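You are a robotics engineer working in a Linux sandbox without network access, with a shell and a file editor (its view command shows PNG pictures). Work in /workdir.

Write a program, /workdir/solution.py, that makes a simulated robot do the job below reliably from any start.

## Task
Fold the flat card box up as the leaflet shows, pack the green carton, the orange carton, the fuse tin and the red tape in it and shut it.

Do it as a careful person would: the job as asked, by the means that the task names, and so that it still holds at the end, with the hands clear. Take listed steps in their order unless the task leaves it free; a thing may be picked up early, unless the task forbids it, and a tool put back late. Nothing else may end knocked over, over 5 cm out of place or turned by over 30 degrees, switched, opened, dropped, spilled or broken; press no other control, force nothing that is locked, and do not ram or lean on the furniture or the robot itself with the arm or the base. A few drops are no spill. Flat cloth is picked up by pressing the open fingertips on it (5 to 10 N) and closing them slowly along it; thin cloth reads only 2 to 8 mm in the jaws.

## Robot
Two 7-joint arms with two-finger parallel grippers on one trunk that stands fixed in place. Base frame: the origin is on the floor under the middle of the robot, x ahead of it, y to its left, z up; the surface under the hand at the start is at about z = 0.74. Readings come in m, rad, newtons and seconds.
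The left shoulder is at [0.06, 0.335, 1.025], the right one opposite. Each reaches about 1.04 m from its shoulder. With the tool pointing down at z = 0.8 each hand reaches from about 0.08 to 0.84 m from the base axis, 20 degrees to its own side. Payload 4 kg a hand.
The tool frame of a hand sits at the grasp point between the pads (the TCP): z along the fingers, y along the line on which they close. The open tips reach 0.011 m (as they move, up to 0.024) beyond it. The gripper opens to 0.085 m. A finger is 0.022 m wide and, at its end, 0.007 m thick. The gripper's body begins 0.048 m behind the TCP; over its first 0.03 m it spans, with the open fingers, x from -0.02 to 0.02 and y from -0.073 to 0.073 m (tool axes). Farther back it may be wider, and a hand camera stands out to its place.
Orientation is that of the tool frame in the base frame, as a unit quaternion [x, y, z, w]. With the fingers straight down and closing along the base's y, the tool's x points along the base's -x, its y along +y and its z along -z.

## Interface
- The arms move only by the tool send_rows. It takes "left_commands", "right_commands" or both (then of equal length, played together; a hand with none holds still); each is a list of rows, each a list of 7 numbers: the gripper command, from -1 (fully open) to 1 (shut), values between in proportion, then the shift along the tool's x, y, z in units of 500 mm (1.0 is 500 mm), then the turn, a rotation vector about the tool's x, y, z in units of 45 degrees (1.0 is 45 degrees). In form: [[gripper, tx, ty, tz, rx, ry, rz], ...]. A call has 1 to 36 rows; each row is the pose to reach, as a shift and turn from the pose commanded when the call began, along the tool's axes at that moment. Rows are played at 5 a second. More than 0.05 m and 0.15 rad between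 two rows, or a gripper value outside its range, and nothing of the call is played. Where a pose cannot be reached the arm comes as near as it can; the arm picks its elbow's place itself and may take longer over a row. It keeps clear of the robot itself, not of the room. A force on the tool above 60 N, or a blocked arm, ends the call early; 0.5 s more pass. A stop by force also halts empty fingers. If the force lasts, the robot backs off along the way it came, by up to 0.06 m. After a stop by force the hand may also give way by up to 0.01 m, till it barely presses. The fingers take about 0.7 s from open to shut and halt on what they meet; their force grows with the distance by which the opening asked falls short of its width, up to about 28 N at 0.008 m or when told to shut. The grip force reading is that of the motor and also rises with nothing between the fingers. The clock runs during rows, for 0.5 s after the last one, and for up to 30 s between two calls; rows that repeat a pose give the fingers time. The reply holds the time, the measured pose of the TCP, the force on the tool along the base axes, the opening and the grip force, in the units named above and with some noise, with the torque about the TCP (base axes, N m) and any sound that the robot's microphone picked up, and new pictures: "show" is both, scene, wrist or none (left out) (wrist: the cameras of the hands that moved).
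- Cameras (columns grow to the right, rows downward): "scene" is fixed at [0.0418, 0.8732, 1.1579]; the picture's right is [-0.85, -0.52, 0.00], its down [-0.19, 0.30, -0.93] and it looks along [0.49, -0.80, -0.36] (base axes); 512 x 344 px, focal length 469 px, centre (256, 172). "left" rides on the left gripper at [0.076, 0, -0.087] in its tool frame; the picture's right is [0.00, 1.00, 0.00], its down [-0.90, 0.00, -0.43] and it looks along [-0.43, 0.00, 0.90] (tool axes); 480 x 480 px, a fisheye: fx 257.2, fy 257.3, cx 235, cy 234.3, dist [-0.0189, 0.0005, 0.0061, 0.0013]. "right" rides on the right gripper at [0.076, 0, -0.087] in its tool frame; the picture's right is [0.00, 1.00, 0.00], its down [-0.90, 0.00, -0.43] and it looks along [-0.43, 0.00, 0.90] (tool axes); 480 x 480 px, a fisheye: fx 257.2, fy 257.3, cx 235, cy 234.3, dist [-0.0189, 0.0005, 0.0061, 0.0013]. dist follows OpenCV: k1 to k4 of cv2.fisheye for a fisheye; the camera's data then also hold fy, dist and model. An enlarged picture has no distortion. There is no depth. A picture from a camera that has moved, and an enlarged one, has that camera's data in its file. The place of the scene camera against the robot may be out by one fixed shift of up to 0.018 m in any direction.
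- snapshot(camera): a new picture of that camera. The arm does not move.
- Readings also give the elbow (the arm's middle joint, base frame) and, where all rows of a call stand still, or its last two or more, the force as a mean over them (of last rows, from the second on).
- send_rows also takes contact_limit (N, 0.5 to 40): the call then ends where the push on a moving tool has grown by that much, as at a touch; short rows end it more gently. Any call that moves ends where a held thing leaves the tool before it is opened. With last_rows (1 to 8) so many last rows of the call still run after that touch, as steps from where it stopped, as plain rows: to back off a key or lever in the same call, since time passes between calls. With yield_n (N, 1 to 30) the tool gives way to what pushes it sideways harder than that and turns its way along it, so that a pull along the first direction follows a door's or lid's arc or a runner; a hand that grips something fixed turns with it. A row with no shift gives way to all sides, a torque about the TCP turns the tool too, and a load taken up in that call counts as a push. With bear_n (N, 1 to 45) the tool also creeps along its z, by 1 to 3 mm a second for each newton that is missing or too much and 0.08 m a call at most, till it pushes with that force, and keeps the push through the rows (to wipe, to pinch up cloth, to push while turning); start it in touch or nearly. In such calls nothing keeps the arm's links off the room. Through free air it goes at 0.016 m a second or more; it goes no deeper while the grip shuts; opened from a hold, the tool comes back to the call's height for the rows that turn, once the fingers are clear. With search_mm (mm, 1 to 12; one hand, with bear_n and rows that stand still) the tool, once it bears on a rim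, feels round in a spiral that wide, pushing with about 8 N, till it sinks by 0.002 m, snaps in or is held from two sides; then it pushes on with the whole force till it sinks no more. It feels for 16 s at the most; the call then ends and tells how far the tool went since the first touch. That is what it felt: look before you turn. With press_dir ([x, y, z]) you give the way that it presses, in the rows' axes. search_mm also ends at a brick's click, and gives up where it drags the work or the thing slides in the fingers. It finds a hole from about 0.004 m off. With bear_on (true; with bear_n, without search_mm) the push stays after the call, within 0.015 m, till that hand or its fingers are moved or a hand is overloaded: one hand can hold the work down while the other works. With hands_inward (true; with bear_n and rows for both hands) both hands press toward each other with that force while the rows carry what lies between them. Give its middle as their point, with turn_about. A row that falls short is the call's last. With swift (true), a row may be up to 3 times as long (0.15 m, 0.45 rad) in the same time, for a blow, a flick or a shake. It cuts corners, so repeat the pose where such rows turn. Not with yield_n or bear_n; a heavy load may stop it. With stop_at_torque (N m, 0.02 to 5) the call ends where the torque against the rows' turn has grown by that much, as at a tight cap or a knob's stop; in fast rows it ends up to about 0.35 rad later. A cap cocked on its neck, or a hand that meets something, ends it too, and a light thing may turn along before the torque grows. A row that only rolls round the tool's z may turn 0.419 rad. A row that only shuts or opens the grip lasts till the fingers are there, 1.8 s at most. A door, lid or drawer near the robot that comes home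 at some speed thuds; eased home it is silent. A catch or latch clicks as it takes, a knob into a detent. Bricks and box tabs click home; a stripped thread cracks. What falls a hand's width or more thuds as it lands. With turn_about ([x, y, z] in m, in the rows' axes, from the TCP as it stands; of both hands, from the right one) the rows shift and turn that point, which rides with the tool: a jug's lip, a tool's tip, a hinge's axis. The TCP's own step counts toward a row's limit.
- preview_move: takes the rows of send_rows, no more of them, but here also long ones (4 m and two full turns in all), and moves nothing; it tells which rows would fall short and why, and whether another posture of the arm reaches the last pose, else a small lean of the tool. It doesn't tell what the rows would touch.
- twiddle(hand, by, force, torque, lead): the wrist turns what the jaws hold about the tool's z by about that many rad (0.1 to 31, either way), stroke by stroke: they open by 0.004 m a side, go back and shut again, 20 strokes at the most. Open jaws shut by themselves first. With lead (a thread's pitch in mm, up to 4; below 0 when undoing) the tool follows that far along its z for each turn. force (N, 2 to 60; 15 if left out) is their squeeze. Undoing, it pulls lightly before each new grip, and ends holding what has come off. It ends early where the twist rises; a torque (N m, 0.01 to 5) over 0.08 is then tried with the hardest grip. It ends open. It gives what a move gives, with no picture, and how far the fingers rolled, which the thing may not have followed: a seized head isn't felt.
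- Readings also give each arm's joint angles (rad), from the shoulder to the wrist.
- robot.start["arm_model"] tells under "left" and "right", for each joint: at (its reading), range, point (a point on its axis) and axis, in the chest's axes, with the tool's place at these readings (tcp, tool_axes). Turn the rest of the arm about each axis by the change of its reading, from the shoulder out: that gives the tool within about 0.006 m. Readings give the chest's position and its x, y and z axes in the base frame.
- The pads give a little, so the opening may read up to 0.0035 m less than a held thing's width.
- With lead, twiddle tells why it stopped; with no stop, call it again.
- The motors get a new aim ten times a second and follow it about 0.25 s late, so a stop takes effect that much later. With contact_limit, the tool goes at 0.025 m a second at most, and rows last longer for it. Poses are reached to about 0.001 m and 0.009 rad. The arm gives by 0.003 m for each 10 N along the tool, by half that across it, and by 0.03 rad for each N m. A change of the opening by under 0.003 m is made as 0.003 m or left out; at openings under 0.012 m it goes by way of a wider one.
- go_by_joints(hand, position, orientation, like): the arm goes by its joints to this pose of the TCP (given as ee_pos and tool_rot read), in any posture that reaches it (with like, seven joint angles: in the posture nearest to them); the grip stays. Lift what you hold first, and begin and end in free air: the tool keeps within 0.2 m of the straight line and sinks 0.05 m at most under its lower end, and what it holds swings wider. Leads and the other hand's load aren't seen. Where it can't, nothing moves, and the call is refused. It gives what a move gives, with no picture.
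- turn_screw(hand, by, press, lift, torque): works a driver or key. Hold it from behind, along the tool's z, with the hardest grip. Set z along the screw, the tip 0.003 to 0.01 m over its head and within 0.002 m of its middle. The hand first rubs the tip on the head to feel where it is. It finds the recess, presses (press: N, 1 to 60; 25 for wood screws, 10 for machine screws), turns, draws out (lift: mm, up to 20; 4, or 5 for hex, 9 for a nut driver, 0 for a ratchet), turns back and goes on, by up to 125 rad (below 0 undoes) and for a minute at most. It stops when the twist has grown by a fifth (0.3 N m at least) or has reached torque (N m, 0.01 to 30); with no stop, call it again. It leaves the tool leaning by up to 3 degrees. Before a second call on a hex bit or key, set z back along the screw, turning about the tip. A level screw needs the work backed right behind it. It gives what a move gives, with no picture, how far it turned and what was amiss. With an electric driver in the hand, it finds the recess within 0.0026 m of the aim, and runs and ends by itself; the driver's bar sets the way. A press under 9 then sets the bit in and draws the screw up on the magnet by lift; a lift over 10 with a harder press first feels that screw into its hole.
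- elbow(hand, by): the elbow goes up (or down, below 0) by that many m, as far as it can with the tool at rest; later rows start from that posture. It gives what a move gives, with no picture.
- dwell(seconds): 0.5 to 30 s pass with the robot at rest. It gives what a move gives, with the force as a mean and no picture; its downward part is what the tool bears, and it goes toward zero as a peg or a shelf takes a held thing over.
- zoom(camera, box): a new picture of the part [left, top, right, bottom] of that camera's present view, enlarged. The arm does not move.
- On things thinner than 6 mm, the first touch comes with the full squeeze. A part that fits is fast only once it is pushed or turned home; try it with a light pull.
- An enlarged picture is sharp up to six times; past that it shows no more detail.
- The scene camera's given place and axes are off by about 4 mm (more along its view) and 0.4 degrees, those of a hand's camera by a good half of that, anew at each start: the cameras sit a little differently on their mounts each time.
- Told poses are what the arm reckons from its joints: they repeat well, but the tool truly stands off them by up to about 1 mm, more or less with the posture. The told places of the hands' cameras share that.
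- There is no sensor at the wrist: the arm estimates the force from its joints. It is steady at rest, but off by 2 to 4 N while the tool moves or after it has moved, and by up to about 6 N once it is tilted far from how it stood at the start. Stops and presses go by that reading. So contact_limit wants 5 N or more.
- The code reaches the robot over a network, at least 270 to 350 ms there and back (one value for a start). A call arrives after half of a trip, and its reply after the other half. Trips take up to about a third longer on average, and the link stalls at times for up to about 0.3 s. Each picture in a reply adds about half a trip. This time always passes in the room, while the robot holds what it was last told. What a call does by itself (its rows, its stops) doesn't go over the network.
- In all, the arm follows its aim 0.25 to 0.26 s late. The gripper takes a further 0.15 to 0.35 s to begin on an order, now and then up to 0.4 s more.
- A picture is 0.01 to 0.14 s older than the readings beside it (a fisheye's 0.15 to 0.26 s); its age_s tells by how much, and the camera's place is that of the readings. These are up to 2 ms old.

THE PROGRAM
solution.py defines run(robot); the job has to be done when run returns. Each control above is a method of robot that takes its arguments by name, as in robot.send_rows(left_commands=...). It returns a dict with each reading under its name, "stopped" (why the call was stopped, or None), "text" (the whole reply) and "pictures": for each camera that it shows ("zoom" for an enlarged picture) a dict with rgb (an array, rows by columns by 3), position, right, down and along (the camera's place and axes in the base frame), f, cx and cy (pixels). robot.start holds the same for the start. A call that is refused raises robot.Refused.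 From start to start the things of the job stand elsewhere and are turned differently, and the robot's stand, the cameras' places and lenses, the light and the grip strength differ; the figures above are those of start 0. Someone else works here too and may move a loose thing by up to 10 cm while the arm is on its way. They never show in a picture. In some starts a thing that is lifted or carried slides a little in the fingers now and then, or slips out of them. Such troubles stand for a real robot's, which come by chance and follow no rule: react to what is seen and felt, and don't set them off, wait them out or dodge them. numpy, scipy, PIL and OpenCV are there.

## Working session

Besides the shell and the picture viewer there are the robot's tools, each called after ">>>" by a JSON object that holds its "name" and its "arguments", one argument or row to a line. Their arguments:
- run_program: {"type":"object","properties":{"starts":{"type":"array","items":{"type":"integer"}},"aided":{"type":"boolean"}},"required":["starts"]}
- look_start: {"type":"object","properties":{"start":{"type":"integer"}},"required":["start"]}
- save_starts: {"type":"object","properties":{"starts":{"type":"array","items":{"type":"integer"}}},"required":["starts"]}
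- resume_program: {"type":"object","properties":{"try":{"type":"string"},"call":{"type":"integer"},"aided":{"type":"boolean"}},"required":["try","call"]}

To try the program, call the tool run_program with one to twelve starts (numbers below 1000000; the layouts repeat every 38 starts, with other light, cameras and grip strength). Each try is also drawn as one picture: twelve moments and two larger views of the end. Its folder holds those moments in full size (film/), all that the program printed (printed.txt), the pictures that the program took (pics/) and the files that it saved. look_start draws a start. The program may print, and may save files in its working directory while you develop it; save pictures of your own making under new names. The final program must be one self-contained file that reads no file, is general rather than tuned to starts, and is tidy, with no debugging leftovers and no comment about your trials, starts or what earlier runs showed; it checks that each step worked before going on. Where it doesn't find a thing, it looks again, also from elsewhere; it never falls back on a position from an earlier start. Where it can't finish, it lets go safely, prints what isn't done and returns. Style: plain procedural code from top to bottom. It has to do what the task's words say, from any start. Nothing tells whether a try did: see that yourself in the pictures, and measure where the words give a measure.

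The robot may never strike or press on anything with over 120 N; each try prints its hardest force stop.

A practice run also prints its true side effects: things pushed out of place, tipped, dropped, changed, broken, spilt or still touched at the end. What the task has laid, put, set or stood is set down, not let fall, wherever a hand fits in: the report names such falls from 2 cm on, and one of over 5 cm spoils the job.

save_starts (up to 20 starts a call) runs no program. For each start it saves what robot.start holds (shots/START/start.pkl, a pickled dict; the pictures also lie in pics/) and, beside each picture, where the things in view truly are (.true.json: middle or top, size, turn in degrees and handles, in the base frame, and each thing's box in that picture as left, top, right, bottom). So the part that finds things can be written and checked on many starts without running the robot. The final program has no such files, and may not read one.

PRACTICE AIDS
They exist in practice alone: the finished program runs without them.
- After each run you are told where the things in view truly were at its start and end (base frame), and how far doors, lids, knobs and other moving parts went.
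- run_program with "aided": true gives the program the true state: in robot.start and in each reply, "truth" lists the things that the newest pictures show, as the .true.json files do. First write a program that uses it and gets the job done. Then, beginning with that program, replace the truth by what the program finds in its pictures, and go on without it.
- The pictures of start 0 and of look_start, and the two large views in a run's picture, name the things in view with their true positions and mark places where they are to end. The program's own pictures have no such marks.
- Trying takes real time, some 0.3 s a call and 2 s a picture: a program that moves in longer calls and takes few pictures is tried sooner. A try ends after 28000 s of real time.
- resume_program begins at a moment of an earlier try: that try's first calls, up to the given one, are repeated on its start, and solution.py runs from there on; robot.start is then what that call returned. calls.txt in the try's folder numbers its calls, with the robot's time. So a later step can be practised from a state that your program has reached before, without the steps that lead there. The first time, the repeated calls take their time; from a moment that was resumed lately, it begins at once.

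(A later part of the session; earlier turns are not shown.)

```bash
cd /workdir; cat src/d_motion.py src/f_pack.py src/g_run.py
```

```text
# ---------------------------------------------------------------- motion

def measured(hand):
    return np.array(S.reply[hand + '_ee_pos']), Rotation.from_quat(S.reply[hand + '_tool_rot']).as_matrix()


def other(hand):
    return HANDS[hand == 'left']


def lean(toward, angle, camera_way):
    """Tool axes with the fingers down, the wrist leant toward a level direction and the camera on one side."""
    z = -rising(unit(toward), 90 - angle)
    x = unit(camera_way - z * (camera_way @ z))
    return np.column_stack([x, np.cross(z, x), z])


def jaw_way(axes, toward):
    """The line on which the jaws close, pointing roughly this way."""
    return axes[:, 1] * np.sign(axes[:, 1] @ toward)


def pose(point, axes, opening=0., squeeze=False):
    """The hand's aim (TCP, axes, grip) that has the middle between the fingertips at a point."""
    beyond = np.sqrt(0.0575 ** 2 - (opening / 2 - 0.0055) ** 2) - 0.0332
    return point - axes[:, 2] * beyond, axes, 1. if squeeze else 1 - 2 * opening / STROKE


def shifted(aim, by):
    return (aim[0] + by, *aim[1:])


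def within_reach(hand, points, axes):
    """These tool axes, leant toward the shoulder as far as it takes to reach the points."""
    for _ in range(25):
        spans = np.array(points) - axes[:, 2] * WRIST - SHOULDER[hand]
        longest = max(spans, key=np.linalg.norm)
        if np.linalg.norm(longest) < REACH:
            break
        axes = turn(np.cross(longest, UP), 1) @ axes
    return axes


def blend(a, b, share):
    swing = Rotation.from_matrix(a[1].T @ b[1]).as_rotvec()
    return a[0] + (b[0] - a[0]) * share, a[1] @ Rotation.from_rotvec(swing * share).as_matrix(), b[2]


def row_for(start, aim):
    swing = Rotation.from_matrix(start[1].T @ aim[1]).as_rotvec()
    return [float(v) for v in (aim[2], *(aim[0] - start[0]) @ start[1] / 0.5, *swing / (np.pi / 4))]


def move_hands(paths, step=0.04, swing=0.13, rest=0, carrying=False, **options):
    """Moves hands through lists of aims of equal length. Tells whether a touch ended the move."""
    rows, S.last_hand = [{hand: S.aim[hand] for hand in paths}], list(paths)[-1]
    for aims in zip(*paths.values()):
        start, aims = rows[-1], dict(zip(paths, aims))
        count = max(max(np.linalg.norm(aim[0] - start[hand][0]) / step,
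                        Rotation.from_matrix(start[hand][1].T @ aim[1]).magnitude() / swing)
                    for hand, aim in aims.items())
        rows += [{hand: blend(start[hand], aim, share) for hand, aim in aims.items()}
                 for share in np.linspace(0, 1, int(count) + 2)[1:]]
    rows = rows[1:] + rows[-1:] * rest
    while rows:
        commands = {hand + '_commands': [row_for(S.aim[hand], row[hand]) for row in rows[:36]] for hand in paths}
        S.reply = S.robot.send_rows(**commands, **options)
        stopped, text = S.reply['stopped'] or '', S.reply['text']
        at_row = re.search(r'row (\d+)', stopped)
        played = min(int(at_row.group(1)) if at_row else 36, len(rows))
        S.aim.update(rows[played - 1])
        rows, S.clicked = rows[played:], S.clicked or 'click' in text
        shortfalls = [float(gap) for gap in re.findall(r'short by ([\d.]+) m', text)]
        if stopped or shortfalls or 'bear_n' in options:
            for hand in paths:
                settle(hand)
        require(max(shortfalls, default=0) < 0.015, 'a pose is out of reach')
        if 'left the tool' in stopped:
            if carrying:
                raise Failed('the thing slipped out of the fingers')
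        elif stopped:
            if 'contact_limit' in options:
                return True
            raise Failed(stopped)
    return False


def move(hand, *aims, **options):
    return move_hands({hand: aims}, **options)


def press(hand, newtons, rows, aside=0., **options):
    """Presses straight down from where the hand is."""
    aim = shifted(S.aim[hand], aside)
    move(hand, aim, rest=rows, bear_n=newtons, press_dir=list(-UP @ aim[1]), **options)


def settle(hand):
    """In free air: takes the hand's measured pose as the one that its next rows start from."""
    S.aim[hand] = (*measured(hand), S.aim[hand][2])


def rise(hand, height, **options):
    gap = TABLE + height - S.aim[hand][0][2]
    if gap > 0.003:
        move(hand, shifted(S.aim[hand], UP * gap), rest=1, **options)
        settle(hand)


def heading(way):
    return np.degrees(np.arctan2(way[1], way[0]))


def roll_to(hand, aim):
    """The turn about the vertical that brings a hand to an aim and leaves its last joint far from its stops."""
    def twist(point, axes, grip):
        return heading(axes[:, 0]) - heading(point - axes[:, 2] * WRIST - SHOULDER[hand])

    joint = -OWN_SIDE[hand][1] * np.degrees(S.reply[hand + '_joint angles'][6])
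    turns = np.round((joint + twist(*aim) - twist(*S.aim[hand])) / 360)
    return heading(aim[1][:, 0]) - heading(S.aim[hand][1][:, 0]) - 360 * turns


def travel(goals, height=0.13, **options):
    """Takes hands up, then across to above their goals, rolling the way that their wrists allow."""
    paths = {}
    for hand, (point, axes, grip) in goals.items():
        rise(hand, height, **options)
        roll = roll_to(hand, (point, axes, grip))
        above = np.array([*point[:2], max(point[2], TABLE + height)])
        ways = [(blend(S.aim[hand], (above, turn(UP, -roll) @ axes, grip), share), share)
                for share in (0.25, 0.5, 0.75, 1)]
        paths[hand] = [(aim[0], turn(UP, roll * share) @ aim[1], grip) for aim, share in ways]
    move_hands(paths, rest=1, **options)
    for hand in goals:
        settle(hand)


def set_jaws(hand, opening):
    move(hand, (*S.aim[hand][:2], 1 - 2 * opening / STROKE), rest=4)


def tuck_elbow():
    """Swings the right elbow inward, since the room's wall is close on that side. The hand must be in free air."""
    joints = S.reply['right_joint angles']
    if joints[2] < 0.3:
        try:
            S.reply = S.robot.go_by_joints(
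                hand='right', position=S.reply['right_ee_pos'], orientation=S.reply['right_tool_rot'],
                like=[1., 0.6, 0.9, 1.5, -0.4, 1.3, joints[6]])
        except S.robot.Refused:
            S.reply = S.robot.elbow(hand='right', by=0.2)
        settle('right')


def overhead(hand, spot, roll=None):
    """The aim from which a hand's camera looks down on the table under a spot."""
    way = OWN_SIDE[hand] if roll is None else level(roll)
    point = spot - way * 0.035
    return pose(point, within_reach(hand, [point], lean(way, 0, way)), STROKE)


def parked(hand, y):
    """Where a hand waits while the other works at this y."""
    y = max(y + OWN_SIDE[hand][1] * 0.33, min(-0.3, y - 0.27))
    return pose(np.array([0.45, y, TABLE + 0.24]), lean(OWN_SIDE[hand], 5, OWN_SIDE[hand]), STROKE)


def hover(hand, spot, roll=None, height=0.13):
    """Takes a hand's camera over a spot; the other hand goes out of the way."""
    y = S.box['y'] if S.box else spot[1]
    travel({other(hand): parked(other(hand), y), hand: overhead(hand, spot, roll)}, height)
    tuck_elbow()


# ---------------------------------------------------------------- looking

def take_view(hand):
    return make_view(hand, S.robot.snapshot(camera=hand)['pictures'][hand])


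def find_blank(views):
    """Whether these pictures show the flat blank anywhere on the table."""
    box = refine(search({**FLAT, 'x': 0.5, 'y': 0.08, 'yaw': 0}, views, 0.26), views)
    found = max(support(box, view) for view in views) > 0.5
    S.box = box if found else None
    return found


def calibrate():
    """Looks at the blank with each camera turned four ways, to learn how the cameras sit on their mounts."""
    views = []
    for hand, y, order in (('left', max(S.box['y'], 0), 1), ('right', min(S.box['y'], 0.1), -1)):
        for roll, height in ((270, 0.2), (330, 0.12), (390, 0.2), (450, 0.12))[::order]:
            hover(hand, np.array([np.clip(S.box['x'], 0.42, 0.54), y, TABLE + height]), roll, 0.1)
            views.append(take_view(hand))
    S.box = refine(S.box, views, calibrate=True)
    return min(support(S.box, view) for view in views) > 0.6


def survey():
    """Finds the blank and the goods."""
    for spot in (None, (0.48, 0.1), (0.45, 0.25), (0.5, -0.05)):
        S.box, S.mount_error = None, {hand: np.zeros(6) for hand in HANDS}
        if spot:
            hover('left', np.array([*spot, TABLE + 0.27]))
        views = [take_view('left')] if spot else [make_view(hand, S.robot.start['pictures'][hand]) for hand in HANDS]
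        if find_blank(views) and calibrate():
            break
    else:
        raise Failed('the flat box is not to be seen')
    note_goods(make_view('right', S.robot.start['pictures']['right']))
    for name in GOODS:
        if name not in S.goods:
            find_good(name)
    S.goods_edge = max(good.foot[1] for good in S.goods.values()) + 0.07


def look_at_box(hand, panels=()):
    """Finds the box in a new picture, and how these panels are folded. Gives the picture, or None if it fails."""
    view = take_view(hand)
    box, sure = fit_box(S.box, view, panels)
    if sure < 0.7:
        moved, sure_moved = fit_box(search(S.box, [view], 0.2), view, panels)
        if sure_moved > max(sure + 0.1, 0.55):
            box, sure = moved, sure_moved
    if sure < 0.45:
        return None
    S.box = {**box, 'yaw': (box['yaw'] + 180) % 360 - 180}
    return view


def box_stayed(hand):
    """Takes a last look before a hand goes down, and tells whether the box is still where it was."""
    before = S.box
    require(look_at_box(hand), 'the box is not where it was')
    gap = np.hypot(S.box['x'] - before['x'], S.box['y'] - before['y']) + abs(S.box['yaw'] - before['yaw']) / 600
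    if gap < 0.01:
        S.box = before
    return gap < 0.01


def inspect(hand, panels=(), y=0., height=0.13):
    """Looks at the box from above; from higher up and with the other camera if need be."""
    for hand, height in ((hand, height), (hand, 0.25), (other(hand), 0.25)):
        hover(hand, box_point(0, y, height + 0.02), height=min(height, 0.2))
        view = look_at_box(hand, panels)
        if view:
            return view
    raise Failed('the box is not to be seen')


def note_goods(view):
    """Notes the goods that a picture shows and gives their names. Faint ones count only where last seen."""
    seen = {name: good for name, good in spot_goods(view).items() if good.score > CLEAR
            or name in S.goods and np.linalg.norm((good.foot - S.goods[name].foot)[:2]) < 0.015}
    S.goods.update(seen)
    return set(seen)


def find_good(name):
    """Looks for one of the goods from place after place until it shows clearly, and notes the best match."""
    y, matches = min(S.box['y'], 0.1), []
    for x, y, roll in ((0.45, y - 0.22, 360), (0.52, y - 0.03, 270), (0.4, -0.3, 420), (0.56, -0.25, 300),
                       (0.38, y, 330), (0.58, y, 390)):
        hover('right', np.array([x, y, TABLE + 0.2]), roll)
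        matches += [good for key, good in spot_goods(take_view('right')).items() if key == name]
        if matches and matches[-1].score > CLEAR:
            break
    require(matches, f'the {name} is not to be seen')
    S.goods[name] = max(matches, key=lambda good: good.score)


# ---------------------------------------------------------------- packing

def best_grip(name):
    """The hand's roll and the width across which to take one of the goods, and the room beside it for a finger."""
    good, (length, width, _) = S.goods[name], GOODS[name]['size']
    walls = [box_point(*(sign * np.array(point))) for sign in (-1, 1) for share in np.linspace(-1, 1, 25)
             for point in ((0.0965, 0.08 * share), (0.0965 * share, 0.08))]
    others = [near.foot + rim(key, [near.yaw])[0][0] for key, near in S.goods.items() if key != name]
    around = np.vstack([walls, *others])
    if 'carton' in name:
        ways = [(good.yaw, width), (good.yaw + 90, length)]
    else:
        ways = [(roll, width) for roll in sorted(range(-75, 105, 15), key=abs)]
    grips = []
    for roll, across in ways:
        x, y, _ = abs((around - good.foot) @ turn(UP, roll)).T
        grips.append(((roll - 280) % 180 + 280, across, min(y[x < 0.016] - across / 2, default=1)))
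    return max(grips, key=lambda grip: min(grip[2], 0.026))


def lower(aim, by):
    """Feels the right hand's way down to an aim and a little farther. Tells how high above the aim it touched."""
    move('right', shifted(aim, UP * by), step=0.015, rest=1, carrying=S.held is not None)
    move('right', shifted(aim, -UP * 0.012), step=0.004, contact_limit=6, carrying=S.held is not None)
    return measured('right')[0][2] - aim[0][2]


def take(name):
    """Grips one of the goods, lightly. Tells the width in the jaws and whether it is held end to end."""
    for _ in range(4):
        if name not in S.goods:
            find_good(name)
        foot, (roll, across, room) = S.goods[name].foot, best_grip(name)
        opening = across + np.clip(room - 0.01, 0.006, min(0.022, STROKE - across))
        axes = lean(level(roll), 0, level(roll))
        travel({'right': pose(foot + UP * 0.075, axes, opening)}, 0.09)
        move('right', pose(foot + UP * 0.075, axes, opening), rest=1)
        tuck_elbow()
        if name not in note_goods(take_view('right')):
            del S.goods[name]
        elif np.linalg.norm((S.goods[name].foot - foot)[:2]) < 0.012 and best_grip(name)[2] < room + 0.004:
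            break
    else:
        raise Failed(f'the {name} does not stay in sight')
    good = S.goods.pop(name)
    if 'carton' in name:
        axes = turn(UP, (good.yaw - roll + 45) % 90 - 45) @ axes
    foot = np.array([*good.foot[:2], min(good.foot[2], TABLE + 0.008)])
    touch = lower(pose(foot, axes, opening), 0.045)
    require(touch + foot[2] < TABLE + 0.016, f'a finger came down on top of something at the {name}')
    length, width, height = GOODS[name]['size']
    for width in (across, height) if 'carton' in name and across == width else (across,):
        grasp = pose(foot + UP * (touch + 0.004), axes, width - SQUEEZE)
        move('right', (*grasp[:2], S.aim['right'][2]), grasp, rest=5)
        if abs(S.reply['right_width'] - width) < 0.6 * SQUEEZE:
            S.held = grasp
            return width, 'carton' in name and across == length
    raise Failed(f'the fingers missed the {name}')


def still_held():
    return S.reply['right_width'] > (1 - S.held[2]) * STROKE / 2 + 0.35 * SQUEEZE


def carry_to(aim):
    travel({'right': aim}, 0.085, carrying=True, step=0.03, swing=0.1)
    require(still_held(), 'the thing slipped out of the fingers')


def release():
    opening, S.held = S.reply['right_width'] + 0.009, None
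    set_jaws('right', opening)
    rise('right', 0.09)


def pack(name, effort):
    """Takes one of the goods from where it lies and sets it down at its place in the box."""
    def place():
        way = box_way(0, 1) if end_on or 'carton' not in name else box_way(1, 0)
        return pose(box_point(*GOODS[name]['place'], CARD + 0.004), lean(way, 0, way), width - SQUEEZE)

    width, end_on = take(name)
    carry_to(place())
    require(box_stayed('right'), 'the box has moved')
    require(lower(place(), 0.03) < 0.014, f'something is in the way of the {name}')
    release()


def is_in_box(name):
    """Whether one of the goods was last seen at its place, clear of the lid's flap and wings."""
    if name not in S.goods:
        return False
    good = S.goods[name]
    middle = ((good.foot - box_point(0, 0)) @ turn(UP, S.box['yaw']))[:2]
    x, y, _ = rim(name, [good.yaw - S.box['yaw']])[0][0].T
    return (np.linalg.norm(middle - GOODS[name]['place']) < 0.016
            and max(abs(x + middle[0])) < 0.087 and max(abs(y + middle[1])) < 0.066)


def packed(name):
    note_goods(inspect('right'))
    if name not in S.goods:
        find_good(name)
    return is_in_box(name)


# ---------------------------------------------------------------- shutting

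def on_flap(gape, flap, push):
    """The right fingertips on the outside of the flap of a lid that is `gape` degrees from shut."""
    back = box_way(0, 1)
    axes = lean(-back, 25, box_way(1, 0))
    point = (box_point(0, 0.0815, 0.0459) + rising(back, 180 - gape) * 0.152 + rising(back, 180 - gape + flap) * 0.018
             + rising(back, 90 - gape + flap) * (CARD / 2 - push))
    return pose(point - jaw_way(axes, back) * 0.0065, axes)


def swing_lid():
    """The left hand swings the lid over from where it stands, while the right keeps the box from sliding."""
    def pushing(wall, lid):
        return behind_lid(wall, lid, 45 - lid / 9, 0.075 - 0.015 * (wall - 35) / 55 - 0.012 * lid / 90)

    back, now = box_way(0, 1), min(S.box['back wall'] + S.box['lid'], 150)
    stop = pose(box_point(0, -0.089, 0.02), lean(-back, 35, box_way(1, 0)))
    raising = [pushing(a, 0) for a in np.linspace(35, 90, 10) if a > now - 20]
    closing = [pushing(90, a) for a in np.linspace(0, 55, 10) if 90 + a > now - 20]
    travel({'right': shifted(stop, -back * 0.01)})
    move('right', shifted(stop, -back * 0.01), stop)
    get_behind_lid(behind_lid(now - 10, 0, 45, 0.025) if now < 55 else (raising + closing)[0])
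    move('left', *raising, step=0.025)
    move('left', *closing, step=0.012)
    probe('lid55')
    move('right', shifted(stop, UP * 0.02 - back * 0.02), shifted(stop, UP * 0.04 - back * 0.06),
         shifted(stop, UP * 0.1 - back * 0.06))
    move('left', *(pushing(90, a) for a in (55, 62, 68)), step=0.012, rest=1)
    probe('lid68')


def tuck_flap(gape, flap):
    """Folds the flap in from this angle and draws it down inside the front wall."""
    move('right', *(on_flap(gape, flap + (103 - flap) * t, 0.001 + 0.01 * t) for t in np.linspace(0, 1, 8)),
         step=0.006, rest=1)
    probe('fold')
    move('right', *(on_flap(a, 103, 0.011) for a in np.linspace(gape, 8, 8)), step=0.006, rest=1)
    probe('tuck')
    move('right', on_flap(9, 103, -0.012), step=0.006)
    probe('free')


def shut_lid(effort):
    """Leaflet step 8: the right hand tucks the flap in and pushes the lid down; the left backs the back wall."""
    back, gape, flap = box_way(0, 1), 180 - S.box['back wall'] - S.box['lid'], 80
    backing = pose(box_point(0, 0.093, 0.034), lean(back, 25, back))
    shut = pose(box_point(0, -0.055, 0.0495 - 0.001 * effort), lean(-back, 10, box_way(1, 0)))
    if gape > 20:
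        swing_lid()
        gape, flap = 20, 56
        move('right', on_flap(22, 50, -0.03), on_flap(22, 50, 0), on_flap(21, flap, 0.001), step=0.015, rest=1)
        move('left', shifted(S.aim['left'], UP * 0.03 + back * 0.02))
    else:
        ready = on_flap(max(gape, 9), flap, -0.02)
        travel({'left': shifted(backing, back * 0.03), 'right': ready})
        move('right', ready)
    move('left', shifted(backing, back * 0.03 + UP * 0.06), shifted(backing, back * 0.03))
    move('left', backing, step=0.01)
    probe('backed')
    if gape > 8:
        tuck_flap(gape, flap)
    move('right', shifted(shut, UP * 0.05 - back * 0.035), shifted(shut, UP * 0.045))
    require(not move('right', shut, step=0.008, rest=2, contact_limit=14), 'the lid does not go down')
    probe('down')
    move('left', shifted(backing, back * 0.03))


def lid_shut():
    """Looks from above, then from the front, where even a small gape shows."""
    S.box.update(SHUT)
    inspect('right', ['back wall'], 0, 0.2)
    if S.box['back wall'] + S.box['lid'] > 160:
        inspect('right', ['back wall'], -0.15, 0.09)
    return S.box['back wall'] + S.box['lid'] > 177


# ---------------------------------------------------------------- the job

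def let_go():
    """After a failure: puts back what is still held, frees the fingers and lifts both hands."""
    for hand in (S.last_hand, other(S.last_hand)):
        try:
            settle(hand)
            if hand == 'right' and S.held and still_held():
                carry_to(S.held)
                lower(S.held, 0.03)
                release()
            elif S.reply[hand + '_width'] > 0.0005:
                set_jaws(hand, min(S.reply[hand + '_width'] + 0.015, STROKE))
            rise(hand, 0.16, step=0.02)
        except Failed:
            settle(hand)
    S.held = None


def do(act, done, *what):
    """Tries a step, harder each time, until a look at the work shows it done."""
    effort, trouble = 0, 'it did not stay'
    for _ in range(5):
        try:
            place_box()
            act(*what, effort)
            effort = min(effort + 1, 2)
        except Failed as failure:
            trouble = failure
            let_go()
        if done(*what):
            return
    raise Failed(f'{act.__name__.replace("_", " ")} failed: {trouble}')


def fold_box():
    for side in ('left', 'right') if box_point(-0.15, 0)[0] > 0.3 else ('right', 'left'):
        do(fold_side, side_stands, side)
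    do(fold_ears, ears_in, 'back', 165, 72)
    do(fold_ears, ears_in, 'front', 165, 76)
    do(crease_front, front_creased)
    do(lock_front, front_locked)
    do(fold_ears, ears_in, 'back', 180, 88)
    for side in SIDES:
        do(fold_wing, wing_in, side)
    do(fold_flap, flap_creased)
    do(raise_back, back_raised)


def pack_goods():
    for name in [*GOODS, *GOODS]:
        if not is_in_box(name):
            do(pack, packed, name)
    require(all(map(is_in_box, GOODS)), 'not all of the goods lie in the box')


def run(robot):
    S.robot, S.reply, S.box, S.held, S.clicked, S.last_hand = robot, robot.start, None, None, False, 'right'
    S.aim, S.goods = {hand: (*measured(hand), -1.) for hand in HANDS}, {}
    undone = ['folding the box', 'packing the goods', 'shutting the lid']
    try:
        survey()
        fold_box()
        undone.pop(0)
        pack_goods()
        undone.pop(0)
        do(shut_lid, lid_shut)
        print('The box is folded, packed and shut.')
    except (Failed, robot.Refused) as trouble:
        let_go()
        print(f'Not done: {", ".join(undone)} ({trouble}).')
```

```bash
cd /workdir; cat src/e_fold.py; cat mk.sh brief.sh
```

```text
# ---------------------------------------------------------------- folding

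def hold_down(holder, x, y, against=(0, 0)):
    """One hand presses the blank onto the table, braced against the push that the other will give."""
    side = OWN_SIDE[holder]
    axes, spot = lean(side, 25, side), box_point(x, y, CARD)
    waiting = pose(spot - side * 0.17 + UP * 0.13, lean(side, -5, -side), STROKE)
    travel({holder: pose(spot + UP * 0.11, axes), other(holder): waiting})
    require(box_stayed(holder), 'the box has moved')
    move(holder, pose(box_point(x, y, CARD + 0.006), axes))
    press(holder, 27, 7, bear_on=True)
    strain = (np.array(S.reply[holder + '_ft_force']) - 3 * box_way(*against)) * (1, 1, 0)
    press(holder, 27, 3, strain * 0.0006, bear_on=True)


def pry_up(hand, hinge, way, length, camera_way, effort):
    """Bends a flat panel up by pushing on its edge with the pad of one open finger."""
    axes = lean(way, 5, camera_way)
    pad = jaw_way(axes, way) * STROKE / 2

    def at(out, up):
        return pose(hinge + way * out + UP * up - pad, axes, STROKE)

    def pad_place():
        point, now = measured(hand)
        return point + jaw_way(now, way) * STROKE / 2 + now[:, 2] * 0.011 - hinge

    travel({hand: at(length + 0.009, 0.08)})
    move(hand, at(length + 0.009, 0.006), rest=1)
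    move(hand, at(length + 0.009, -0.003), step=0.002, contact_limit=6)
    table = np.clip(pad_place()[2] - 0.0005, -0.002, 0.0003) - 0.0004 * effort
    move(hand, at(length - 0.007, table), step=0.003, rest=3)
    bite = 0.0085 + 0.002 * effort
    radius = pad_place() @ way - bite
    move(hand, *(at(radius * cos(a), table + (radius + 0.55 * bite) * sin(a)) for a in np.linspace(0, 55, 10)),
         step=0.004, rest=1)
    move(hand, at((length + 0.004) * cos(55), (length + 0.002) * sin(55)), at(length + 0.012, length * 0.9),
         step=0.006)
    move(hand, at(length + 0.012, 0.05), rest=1)


def fold_over(hand, hinge, way, length, camera_way, tilt, top, newtons):
    """Gets the shut fingers under a raised panel and folds it past where it is to stay, as card springs back."""
    outside = hinge + way * (length + 0.012)
    axes = within_reach(hand, [outside + way * 0.007], lean(way, tilt, camera_way))
    back = jaw_way(axes, way)

    def at(point):
        return pose(point + back * 0.0065, axes)

    def on(angle):
        along, normal = rising(way, angle), rising(way, angle - 90)
        point = hinge + (UP + normal) * CARD / 2 + along * length
        point += np.interp(angle, (110, 150), (0.011, 0.005)) * (axes[:, 2] if normal @ axes[:, 2] > 0 else -along)
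        point += normal * 0.013 * max(0, -back @ normal)
        return at(np.array([*point[:2], max(point[2], TABLE + 0.005)]))

    move(hand, at(outside + UP * 0.06), rest=3)
    move(hand, at(outside + UP * 0.005), rest=1)
    move(hand, *map(on, np.linspace(18, top, 18)), step=0.01)
    if newtons:
        probe('top')
        press(hand, newtons, 20)
        probe('pressed')
        S.aim[hand] = shifted(S.aim[hand], -UP * newtons * 0.0004)
    free = 0.55 * top - 8
    move(hand, *map(on, np.linspace(top, free, 6)), shifted(on(free), UP * 0.04), step=0.015)


def fold_panel(worker, name, along, tilt, top, newtons, effort):
    """Folds up a panel that lies at the rim of the blank, working `along` its crease from the box's middle."""
    _, (x, y), crease, outline = PANELS[name]
    length = max(np.dot(outline, (x, y))) - crease
    mine = OWN_SIDE[worker][1]
    if x:
        hold_down(other(worker), -0.02 * x, along - 0.045 * mine, (-x, 0))
        hinge, camera_way = box_point(x * crease, along), box_way(0, mine)
    else:
        hold_down(other(worker), 0, crease - 0.1, (0, -y))
        hinge, camera_way = box_point(along, y * crease), box_way(1, 0)
    if S.box[name] < 30:
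        pry_up(worker, hinge, box_way(x, y), length, camera_way, effort)
    fold_over(worker, hinge, box_way(x, y), length, camera_way, tilt, top, newtons)


def side_worker():
    """The hand that can best work on a side wall, as the blank lies."""
    return 'left' if S.box['yaw'] < 8 else 'right'


def fold_side(side, effort):
    """Leaflet step 2: a side wall up."""
    worker = side_worker()
    fold_panel(worker, side + ' side', 0.025 * OWN_SIDE[worker][1], 10, 155, 24 + 6 * effort, effort)


def side_stands(side):
    inspect(side_worker(), [side + ' side'])
    return S.box[side + ' side'] > 82


def slide_box(hand, grasp, camera_way, route):
    """Pinches a standing wall at a point of the box frame and slides the box through places (x, y, yaw)."""
    def at(height, opening):
        return pose(box_point(*grasp, height), lean(box_way(*camera_way), 0, box_way(*camera_way)), opening)

    travel({hand: at(0.1, 0.04), other(hand): parked(other(hand), S.box['y'])})
    require(box_stayed(hand), 'the box has moved')
    move(hand, at(0.07, 0.04), rest=1)
    require(not move(hand, at(0.018, 0.04), step=0.01, contact_limit=10), 'the fingers met the wall from above')
    move(hand, at(0.018, 0), rest=4)
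    require(S.reply[hand + '_width'] > 0.0005, 'the fingers missed the wall')
    path, here = [], np.array([S.box[key] for key in ('x', 'y', 'yaw')])
    for place in route:
        for x, y, yaw in np.linspace(here, place, 2 + int(abs(place[2] - here[2]) / 5))[1:]:
            S.box.update(x=x, y=y, yaw=yaw)
            path.append(at(0.019, 0))
        here = place
    move(hand, *path, at(0.018, 0), step=0.015, swing=0.06, rest=1)
    set_jaws(hand, 0.04)
    inspect(hand)


def place_box():
    """Once a wall stands to hold it by, keeps the box where both hands reach it, its front toward the goods.

    With its front wall up it goes nearer to the goods, which makes room for the work on its lid.
    """
    def is_there():
        return np.hypot(S.box['x'] - WORK_X, S.box['y'] - y) < 0.02 and abs(S.box['yaw']) < 6

    standing = [side for side in SIDES if S.box[side + ' side'] > 75]
    front_up = S.box['front wall'] > 80
    y = max(S.goods_edge + 0.135, 0.04) if front_up else np.clip(S.goods_edge + 0.215, 0.09, 0.15)
    if not standing or S.box['back wall'] > 50 or is_there():
        return
    if front_up:
        slide_box('right', (0, -0.0785), (1, 0), [(WORK_X, y, 0)])
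    else:
        hand, turning = side_worker(), (min(S.box['x'] - 0.02, WORK_X), max(y, S.box['y'] - 0.04))
        slide_box(hand, (SIDES[standing[0]] * 0.0965, 0), (0, OWN_SIDE[hand][1]),
                  [(*turning, S.box['yaw']), (*turning, 0), (WORK_X, y, 0)])
    require(is_there(), 'the box is not where the hands can work on it')


def push_ear(hand, side, end, top):
    """Sweeps the shut fingers round a corner of the box, folding the ear there in.

    Only the fingertips touch at the end, low down, so that the side wall is not bent outward.
    """
    x, y = SIDES[side], ENDS[end]
    first = S.box[f'{side} {end} ear'] - 30
    outside = lean(box_way(0, y), 5, box_way(0, y))
    outside = within_reach(hand, [box_point(x * 0.15, y * 0.11)], outside)

    def on(angle):
        share = np.clip((angle - 60) / 80, 0, 1)
        axes = blend((0, outside), (0, lean(box_way(-3 * x, y), 15, box_way(0, y)), 0), share)[1]
        normal = box_way(x * cos(angle), y * sin(angle))
        clearance = abs(normal @ axes[:, 0]) * 0.011 + abs(normal @ axes[:, 1]) * (0.01 - 0.003 * share) + CARD / 2
        touch = box_point(x * (0.0965 - 0.036 * sin(angle)), y * (0.0785 + 0.036 * cos(angle)), 0.009)
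        return pose(touch + normal * clearance, axes)

    travel({hand: on(first)}, 0.11)
    move(hand, on(first))
    move(hand, *map(on, np.linspace(first, top, 22)), step=0.012, rest=1)
    probe('ear')
    move(hand, *map(on, np.linspace(top, 70, 6)), shifted(on(70), UP * 0.06), step=0.02)


def fold_ears(end, top, enough, effort):
    """Leaflet step 3: the two ears at one end in, pushed to `top` so that they stay at `enough` degrees."""
    worker = 'left' if end == 'back' else 'right'
    hold_down(other(worker), 0, -0.028 * ENDS[end])
    for side in ('right', 'left'):
        if not effort or S.box[f'{side} {end} ear'] < enough + 3:
            push_ear(worker, side, end, top + 5 * effort)


def ears_in(end, top, enough):
    ears = [f'{side} {end} ear' for side in SIDES]
    inspect('left' if end == 'back' else 'right', ears)
    return min(S.box[ear] for ear in ears) >= enough


def crease_front(effort):
    """Rolls the inner wall over with the shut fingers, so that it keeps a bend at the top of the front wall."""
    hold_down('left', 0, 0.025, (0, 0.7))
    out, across = box_way(0, -1), box_way(1, 0)
    hinge = box_point(0, -0.0815)

    def at(point, tilt):
        axes = lean(out, tilt, across)
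        return pose(np.array([*point[:2], max(point[2], TABLE + 0.006)]) + jaw_way(axes, out) * 0.0065, axes)

    def on(wall, roll, radius):
        return (hinge + UP * CARD / 2 + rising(out, wall) * 0.045 + rising(out, wall + max(roll - 20, 0)) * 0.006
                + rising(out, wall + roll) * radius + rising(out, wall + roll - 90) * CARD / 2)

    if S.box['wall top'] < 20:
        pry_up('right', box_point(0, -0.1295), out, 0.0483, across, effort)
    move('right', at(hinge + out * 0.11 + UP * 0.06, 20), rest=3)
    move('right', at(hinge + out * 0.11, 20), rest=1)
    move('right', *(at(on(8 * t, 15 + 60 * t, 0.044) - rising(out, 70) * 0.009, 20) for t in np.linspace(0, 1, 8)),
         step=0.01)
    move('right', *(at(on(8, 80 + 55 * t, 0.031), 20 - 15 * t) for t in np.linspace(0, 1, 9)), step=0.006, rest=1)
    probe('roll')
    move('right', at(on(8, 100, 0.031), 10), at(on(8, 60, 0.033), 20), at(hinge + out * 0.085 + UP * 0.06, 20),
         step=0.012)


def front_creased():
    inspect('right', ['front wall'], -0.04)
    return S.box['wall top'] > 48


def jaws_at(inward, height, tilt, opening, squeeze=False):
    """The right hand astride the front wall, with the tip of its outer pad at this place from the wall's crease."""
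    axes = lean(box_way(0, -1), tilt, box_way(1, 0))
    point = box_point(0, inward - 0.0815, height) + jaw_way(axes, box_way(0, 1)) * opening / 2
    return pose(point, axes, opening, squeeze)


def astride(height, tilt, opening, squeeze=False):
    """As jaws_at, with the outer pad against the standing front wall."""
    return jaws_at(-CARD / 2 - (0.047 - height) * sin(-tilt), height, tilt, opening, squeeze)


def roll_front():
    """Raises the front wall with one finger while the other folds the inner wall down inside it.

    The wall is raised twice: first by its top corner, so that the fingertip then gets under its face.
    """
    def raising(angle, radius):
        return jaws_at(-radius * cos(angle), radius * sin(angle), 25 + angle / 3.6, STROKE)

    def following(angle, sink=0.):
        inward = 0.006 + 0.036 * sin(angle) + CARD / 2 * (1 + cos(angle))
        inner = 0.0463 - 0.036 * cos(angle) + CARD / 2 * sin(angle)
        outer = min(0.031, inner)
        return jaws_at(-CARD / 2, outer - sink, np.degrees(np.arctan2(inner - outer, inward)),
                       np.hypot(inward, inner - outer))

    rise('right', 0.12)
    move('right', jaws_at(-0.085, 0.1, 25, STROKE), rest=3)
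    settle('right')
    require(not move('right', jaws_at(-0.08, 0.035, 25, STROKE), jaws_at(-0.065, 0.007, 25, STROKE), step=0.01,
                     contact_limit=12), 'the inner wall is in the way')
    move('right', jaws_at(-0.048, 0.005, 25, STROKE), *(raising(a, 0.04) for a in np.linspace(20, 90, 8)), step=0.006)
    move('right', *(raising(a, 0.058) for a in (75, 55, 35, 15)), step=0.012, rest=1)
    probe('back')
    move('right', *(raising(a, 0.031) for a in np.linspace(30, 90, 7)), step=0.006, rest=1)
    probe('up')
    move('right', *(jaws_at(0, 0.031, 50, opening) for opening in np.linspace(STROKE, 0.05, 5)), rest=2)
    move('right', *map(following, np.linspace(125, 90, 6)))
    probe('d3')
    move('right', *(following(a, (90 - a) / 7000) for a in np.linspace(90, 55, 8)), rest=1)
    probe('d4')
    move('right', *(astride(0.022 - 0.014 * t, -7 * t, 0.038 - 0.008 * t) for t in np.linspace(0, 1, 8)), rest=1)
    probe('d5')
    move('right', astride(0.014, -7, 0.027, True), rest=4)
    probe('d6')


def pinch_front(effort):
    """Pinches the doubled wall and rocks it, which draws the inner wall's tabs into their slots."""
    for tilt, opening in ((0, 0.009), (-6, 0.011), (-14 - 2 * effort, 0.015)):
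        move('right', astride(0.014, tilt, opening, True), swing=0.03, rest=2)
        probe('tilt%d' % tilt)
    move('right', astride(0.014, 0, 0.009, True), swing=0.05)
    require(S.reply['right_width'] < 0.014, 'the inner wall did not go down')
    set_jaws('right', 0.03)


def seat_front():
    """Presses the top of the rolled front wall down, which drives the tabs home."""
    axes = lean(box_way(0, -1), 0, box_way(1, 0))
    rise('right', 0.11)
    move('right', pose(box_point(0, -0.0765, 0.08), axes), rest=3)
    move('right', pose(box_point(0, -0.0765, 0.054), axes))
    press('right', 22, 10)


def lock_front(effort):
    """Leaflet steps 4 and 5: the front wall up, rolled over the ears, and its tabs into the slots."""
    hold_down('left', 0, 0.025, (0, 0.7))
    if front_stands():
        move('right', jaws_at(-0.012, 0.09, 0, 0.036), rest=3)
        require(not move('right', jaws_at(-0.012, 0.014, 0, 0.036), step=0.01, contact_limit=10),
                'the fingers met the front wall from above')
    else:
        S.clicked = False
        roll_front()
    pinch_front(effort)
    seat_front()


def front_stands():
    return abs(S.box['front wall'] - 90) < 8 and S.box['wall top'] + S.box['inner wall'] > 170


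def front_locked():
    inspect('right', ['front wall'])
    locked = front_stands() and S.clicked
    if locked:
        S.box.update(LOCKED)
    return locked


def fold_wing(side, effort):
    """Leaflet step 7: a wing of the lid in."""
    fold_panel('left', side + ' lid wing', 0.215, 10, 160, 15 + 6 * effort, effort)


def wing_in(side):
    inspect('left', [side + ' lid wing'], 0.2)
    return S.box[side + ' lid wing'] > 88


def fold_flap(effort):
    """Leaflet step 7: the lid's flap, creased only lightly so that its spring will hold the lid shut."""
    fold_panel('left', 'lid flap', 0, 20, 97, 0, effort)


def flap_creased():
    inspect('left', ['lid flap'], 0.2)
    return S.box['lid flap'] > 35


def behind_lid(wall, lid, tilt, depth):
    """The left fingertips on the outside of the lid, `depth` from its front crease."""
    back = box_way(0, 1)
    axes, normal = lean(back, tilt, back), rising(back, wall + lid - 90)
    point = (box_point(0, 0.0815, CARD / 2) + rising(back, wall) * 0.0445 + rising(back, wall + lid) * 0.152
             - rising(back, max(wall + lid, 90 - tilt)) * depth)
    point += normal * (CARD / 2 + 0.022 * max(0, -axes[:, 0] @ normal))
    return pose(point + axes[:, 0] * 0.011, axes)


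def get_behind_lid(aim):
    outside = shifted(aim, box_way(0, 0.05))
    travel({'left': outside}, 0.2)
    move('left', outside, aim)


def raise_back(effort):
    """Leaflet step 6: the back wall up. The lid is lifted by a wing, so that the fingers get under it."""
    hold_down('right', 0, -0.03)
    across, back, hinge = box_way(1, 0), box_way(0, 1), box_point(0, 0.0815, CARD / 2)

    def on_wing(angle, opening, clear=0.):
        slant, swing = turn(back, S.box['left lid wing'] - 90), turn(across, angle)
        axes = slant @ lean(back, 25, back)
        point = back * 0.14 - across * 0.0925 + slant @ UP * 0.014 - axes[:, 2] * clear
        return pose(hinge + swing @ point, swing @ axes, opening)

    if S.box['back wall'] < 12:
        travel({'left': on_wing(0, 0.035, 0.06)})
        move('left', on_wing(0, 0.035, 0.05), on_wing(0, 0.035))
        move('left', on_wing(0, 0), rest=4)
        move('left', *(on_wing(a, 0) for a in (*np.linspace(0, 50, 10), 40, 30, 22)), step=0.015)
        move('left', on_wing(22, 0.035), rest=3)
        move('left', on_wing(22, 0.035, 0.06))
        probe('lifted')
    get_behind_lid(behind_lid(12, 0, 45, 0.025))
    move('left', *(behind_lid(a, 0, 45, 0.045 - (a - 20) / 3500) for a in np.linspace(20, 93, 22)), step=0.012, rest=1)
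    probe('raised')
    move('left', *(behind_lid(a, 0, 45, 0.025) for a in np.linspace(90, 30, 8)), step=0.03)
    move('left', shifted(S.aim['left'], back * 0.05))


def back_raised():
    inspect('right', ['back wall'], 0.05, 0.2)
    return S.box['back wall'] > 24
#!/bin/bash
cd /workdir; cat src/*.py "$@" > solution.py; python3 -m py_compile solution.py && wc -l solution.py
#!/bin/bash
# troubles and end state of each start of a run
for d in /workdir/runs/$1_start*; do echo "== ${d##*_}: $(cat $d/printed.txt | tail -1)"; awk '/^[a-z]/{step=$1" "$2} /FAILED|NOT DONE|NOT SEEN|elbow|tilt/{print "  ["step"]"substr($0,2,110)} /^end/{print "  "$0}' $d/log.txt | head -${2:-12}; done
```

```bash
cd /workdir; cat dev.py e.py x6.py x1.py
```

```text
# ======== development only
import pickle,time
D=SimpleNamespace(T={},now={},n=0,probe=False,tag='',calls=0,keep=True)
def log(*a):
    open('log.txt','a').write(' '.join(str(np.round(x,4)) if isinstance(x,(np.ndarray,float)) else str(x) for x in a)+'\n')
def absorb(r):
    if r.get('truth'): D.now={t['name'].replace('flat card box ',''):t for t in r['truth']}; D.T.update(D.now)
def true_box():
    T=D.now; b=D.T['flat card box']; x,y=b['centre'][:2]; yaw=b['yaw']
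    if all(k in T for k in ('left side','right side','front wall','back wall')):
        p=[np.array(T[k]['pivot']) for k in ('left side','right side','front wall','back wall')]
        x,y=np.mean(p+[b['centre']],0)[:2]; e=unit(p[1]-p[0]); f=unit(p[3]-p[2]); yaw=np.degrees(np.arctan2(e[1]-f[0],e[0]+f[1]))
    return dict(x=x,y=y,yaw=yaw,**{k:D.T[k]['now'] if k in D.T else 0 for k in FLAT})
def short(k): return ''.join(w[0] for w in k.split()).upper() if ' ' in k else k
def berr():
    t=true_box(); return 'e(%.1f,%.1f,%.1f)'%((S.box['x']-t['x'])*1e3,(S.box['y']-t['y'])*1e3,(S.box['yaw']-t['yaw']+180)%360-180)
def show(tag):
    b=true_box(); old=getattr(D,'shown',{}); D.shown=b
    log(tag,' '.join('%s=%.0f'%(short(k),b[k]) for k in FLAT if abs(b[k]-old.get(k,0))>1.5))
def probe(tag):
    if not D.probe: return
    S.robot.snapshot(camera='scene'); h=S.last_hand
    p,R=measured(h); q=(p+R[:,2]*0.024-box_point(0,0))@turn(UP,S.box['yaw'])*1e3
    show('   .%s%s F%s w%.1f tip%s'%(tag,berr(),np.round(S.reply[h+'_ft_force']).astype(int),S.reply[h+'_width']*1e3,np.round(q).astype(int)))
def take_view(hand):
    pic=S.robot.snapshot(camera=hand)['pictures'][hand]; D.n+=1
    if D.keep: pickle.dump(dict(hand=hand,pic=pic,truth=true_box(),T=D.T,seen=list(D.now),prior=S.box,tag=D.tag,mount=S.mount_error),open('look%03d.pkl'%D.n,'wb'))
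    return make_view(hand,pic)
_fb=fit_box
def fit_box(box,view,panels):
    r=_fb(box,view,panels); D.sure.append('%.2f'%r[1]); return r
_lb=look_at_box
def look_at_box(hand,panels=()):
    D.sure=[]; v=_lb(hand,panels); t=true_box()
    names=[n for p in panels for n in states(S.box,p)[-1]]
    log('  look%d'%D.n,hand[0],'/'.join(D.sure),berr() if v else 'NOT SEEN','(%.3f,%.3f,%.0f)'%(t['x'],t['y'],t['yaw']) if not panels else '',' '.join('%s%.0f/%.0f'%(short(k),S.box[k],t[k]) for k in names))
    return v
_sg=spot_goods
def spot_goods(view):
    seen=_sg(view); o=[]
    for k,g in seen.items():
        t=D.T.get(k)
        if t: e=(g.foot-(*t['centre'][:2],t['foot_top_z'][0]))*1e3; o.append('%s%.2f(%.0f,%.0f,%.0f%s)%s'%(k[0].upper(),g.score,*e,';%.0f'%((g.yaw-t['yaw']+90)%180-90) if 'carton' in k else '','' if k in D.now else '?'))
    log('  goods%d'%D.n,*o,*['%s-tilt%d'%(k[0].upper(),D.T[k]['tilt']) for k in GOODS if k in D.T and D.T[k]['tilt']>3]); return seen
_cal=calibrate
def calibrate():
    r=_cal(); log('cal',r,berr(),*[np.round(e,1).tolist() for e in S.mount_error.values()]); return r
_mh=move_hands
def move_hands(paths,**k):
    try: return _mh(paths,**k)
    finally:
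        extra=[l for l in S.reply['text'].split('\n') if not l.startswith(('left_','right_','chest','clock')) and 'joints allow' not in l and 'stops so far' not in l and 'changed by as much' not in l and 'left the tool' not in l and l.strip() and not ('contact_limit' in k and 'stop' in l.lower())]
        e=S.reply['right_elbow'][1]; q=[S.reply[h+'_joint angles'][6] for h in HANDS]
        if e<-0.385 or max(np.abs(q))>2.95: log('     elbow',e,q)
        if extra: log('     >',' | '.join(extra)[:200])
_te=tuck_elbow
def tuck_elbow():
    a=S.reply['right_joint angles'][2],S.reply['right_elbow'][1]; c=D.calls; _te()
    if D.calls>c: log('     tuck',a,'->',S.reply['right_joint angles'][2],S.reply['right_elbow'][1])
_lo=lower
def lower(aim,by):
    r=_lo(aim,by); log('   touch %.1f'%(r*1e3),'F',S.reply['right_ft_force'][2],'w%.1f f%.0f'%(S.reply['right_width']*1e3,S.reply['right_finger_force'])); return r
_tk=take
def take(name):
    r=_tk(name); log('   took',r[1] or '','w%.1f f%.0f'%(S.reply['right_width']*1e3,S.reply['right_finger_force']),'roll %.0f'%(heading(S.aim['right'][1][:,0])%360)); return r
_F=Failed.__init__
def _init(s,*a): log('  FAILED',*a,'call',D.calls); _F(s,*a)
Failed.__init__=_init
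_do=do
def do(act,done,*what):
    D.tag=act.__name__; log(act.__name__,*what,'call',D.calls)
    def done2(*w):
        r=done(*w)
        if not r: log('  NOT DONE call',D.calls)
        return r
    _do(act,done2,*what)
class Counter:
    def __init__(s,r): s.r=r; s.start=r.start; s.Refused=r.Refused; absorb(r.start)
    def __getattr__(s,k):
        def f(**a):
            D.calls+=1; r=getattr(s.r,k)(**a); absorb(r); return r
        return f
_run=run
def run(robot):
    _run(Counter(robot)); show('end')
def resume(robot,calls,edge=-0.065,mount=None):
    D.calls=calls; robot=Counter(robot); S.robot=robot; S.goods_edge=edge; D.n=200; S.held=None; S.clicked=False; S.last_hand='right'; S.goods={}
    robot.snapshot(camera='scene'); S.reply=robot.dwell(seconds=0.5)
    S.aim={h:(*measured(h),1. if S.reply[h+'_width']<0.012 else float(np.clip(1-2*S.reply[h+'_width']/STROKE,-1,1))) for h in HANDS}
    S.mount_error={h:np.array(mount[k] if mount else np.zeros(6)) for k,h in enumerate(HANDS)}; S.box=true_box(); show('resume')
PUSH=(0.0,0.06,0.1,0.0)
def place_box(): pass
def box_stayed(hand): return True
def inspect(hand,*a):
    hover('right',box_point(0,0,.15)); return take_view('right')
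def fold_box():
    S.box.update(yaw=0,x=np.clip(S.box['x'],.42,.55))
def shut_lid(effort): pass
def lid_shut(): return True
def tumble(name,spot,tilt,push):
    take(name); way=np.array([0.,1,0]); g=S.held[2]
    travel({'right':(np.array([*spot,TABLE+0.12]),lean(way,0,way),g)},0.1)
    aim=(np.array([*spot,TABLE+0.075]),lean(way,tilt,way),g)
    move('right',(aim[0]+UP*0.04,*aim[1:]),aim,rest=1)
    move('right',(aim[0]-way*push,aim[1],-1.),step=0.02,rest=3); S.held=None
    move('right',shifted(S.aim['right'],UP*0.08)); move('right',(S.aim['right'][0],lean(way,0,way),-1.),rest=1); settle('right')
    for roll,h in ((450,0.16),(360,0.1),(300,0.2)):
        hover('right',np.array([*spot,TABLE+h]),roll,0.1); D.tag='tumbled'; spot_goods(take_view('right'))
    log('TUMBLED',name,D.T[name])
def pack_goods():
    for name,spot,tilt,push in zip(GOODS,((0.6,-0.33),(0.6,-0.24),(0.6,-0.15),(0.52,-0.14)),(88,88,88,88),PUSH):
        try: tumble(name,spot,tilt,push)
        except Failed: let_go()
def place_box(): pass
def box_stayed(hand): return True
def inspect(hand,*a):
    hover('right',box_point(0,0,.15)); return take_view('right')
def fold_box():
    S.box.update(yaw=0,x=np.clip(S.box['x'],.42,.55))
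def shut_lid(effort): pass
def lid_shut(): return True
```

```bash
cd /workdir; cp -r src src_062; ./mk.sh dev.py; df -h /workdir | tail -1
```

```text
1446 solution.py
/dev/vda        252G  3.9G   78G   5% /
```

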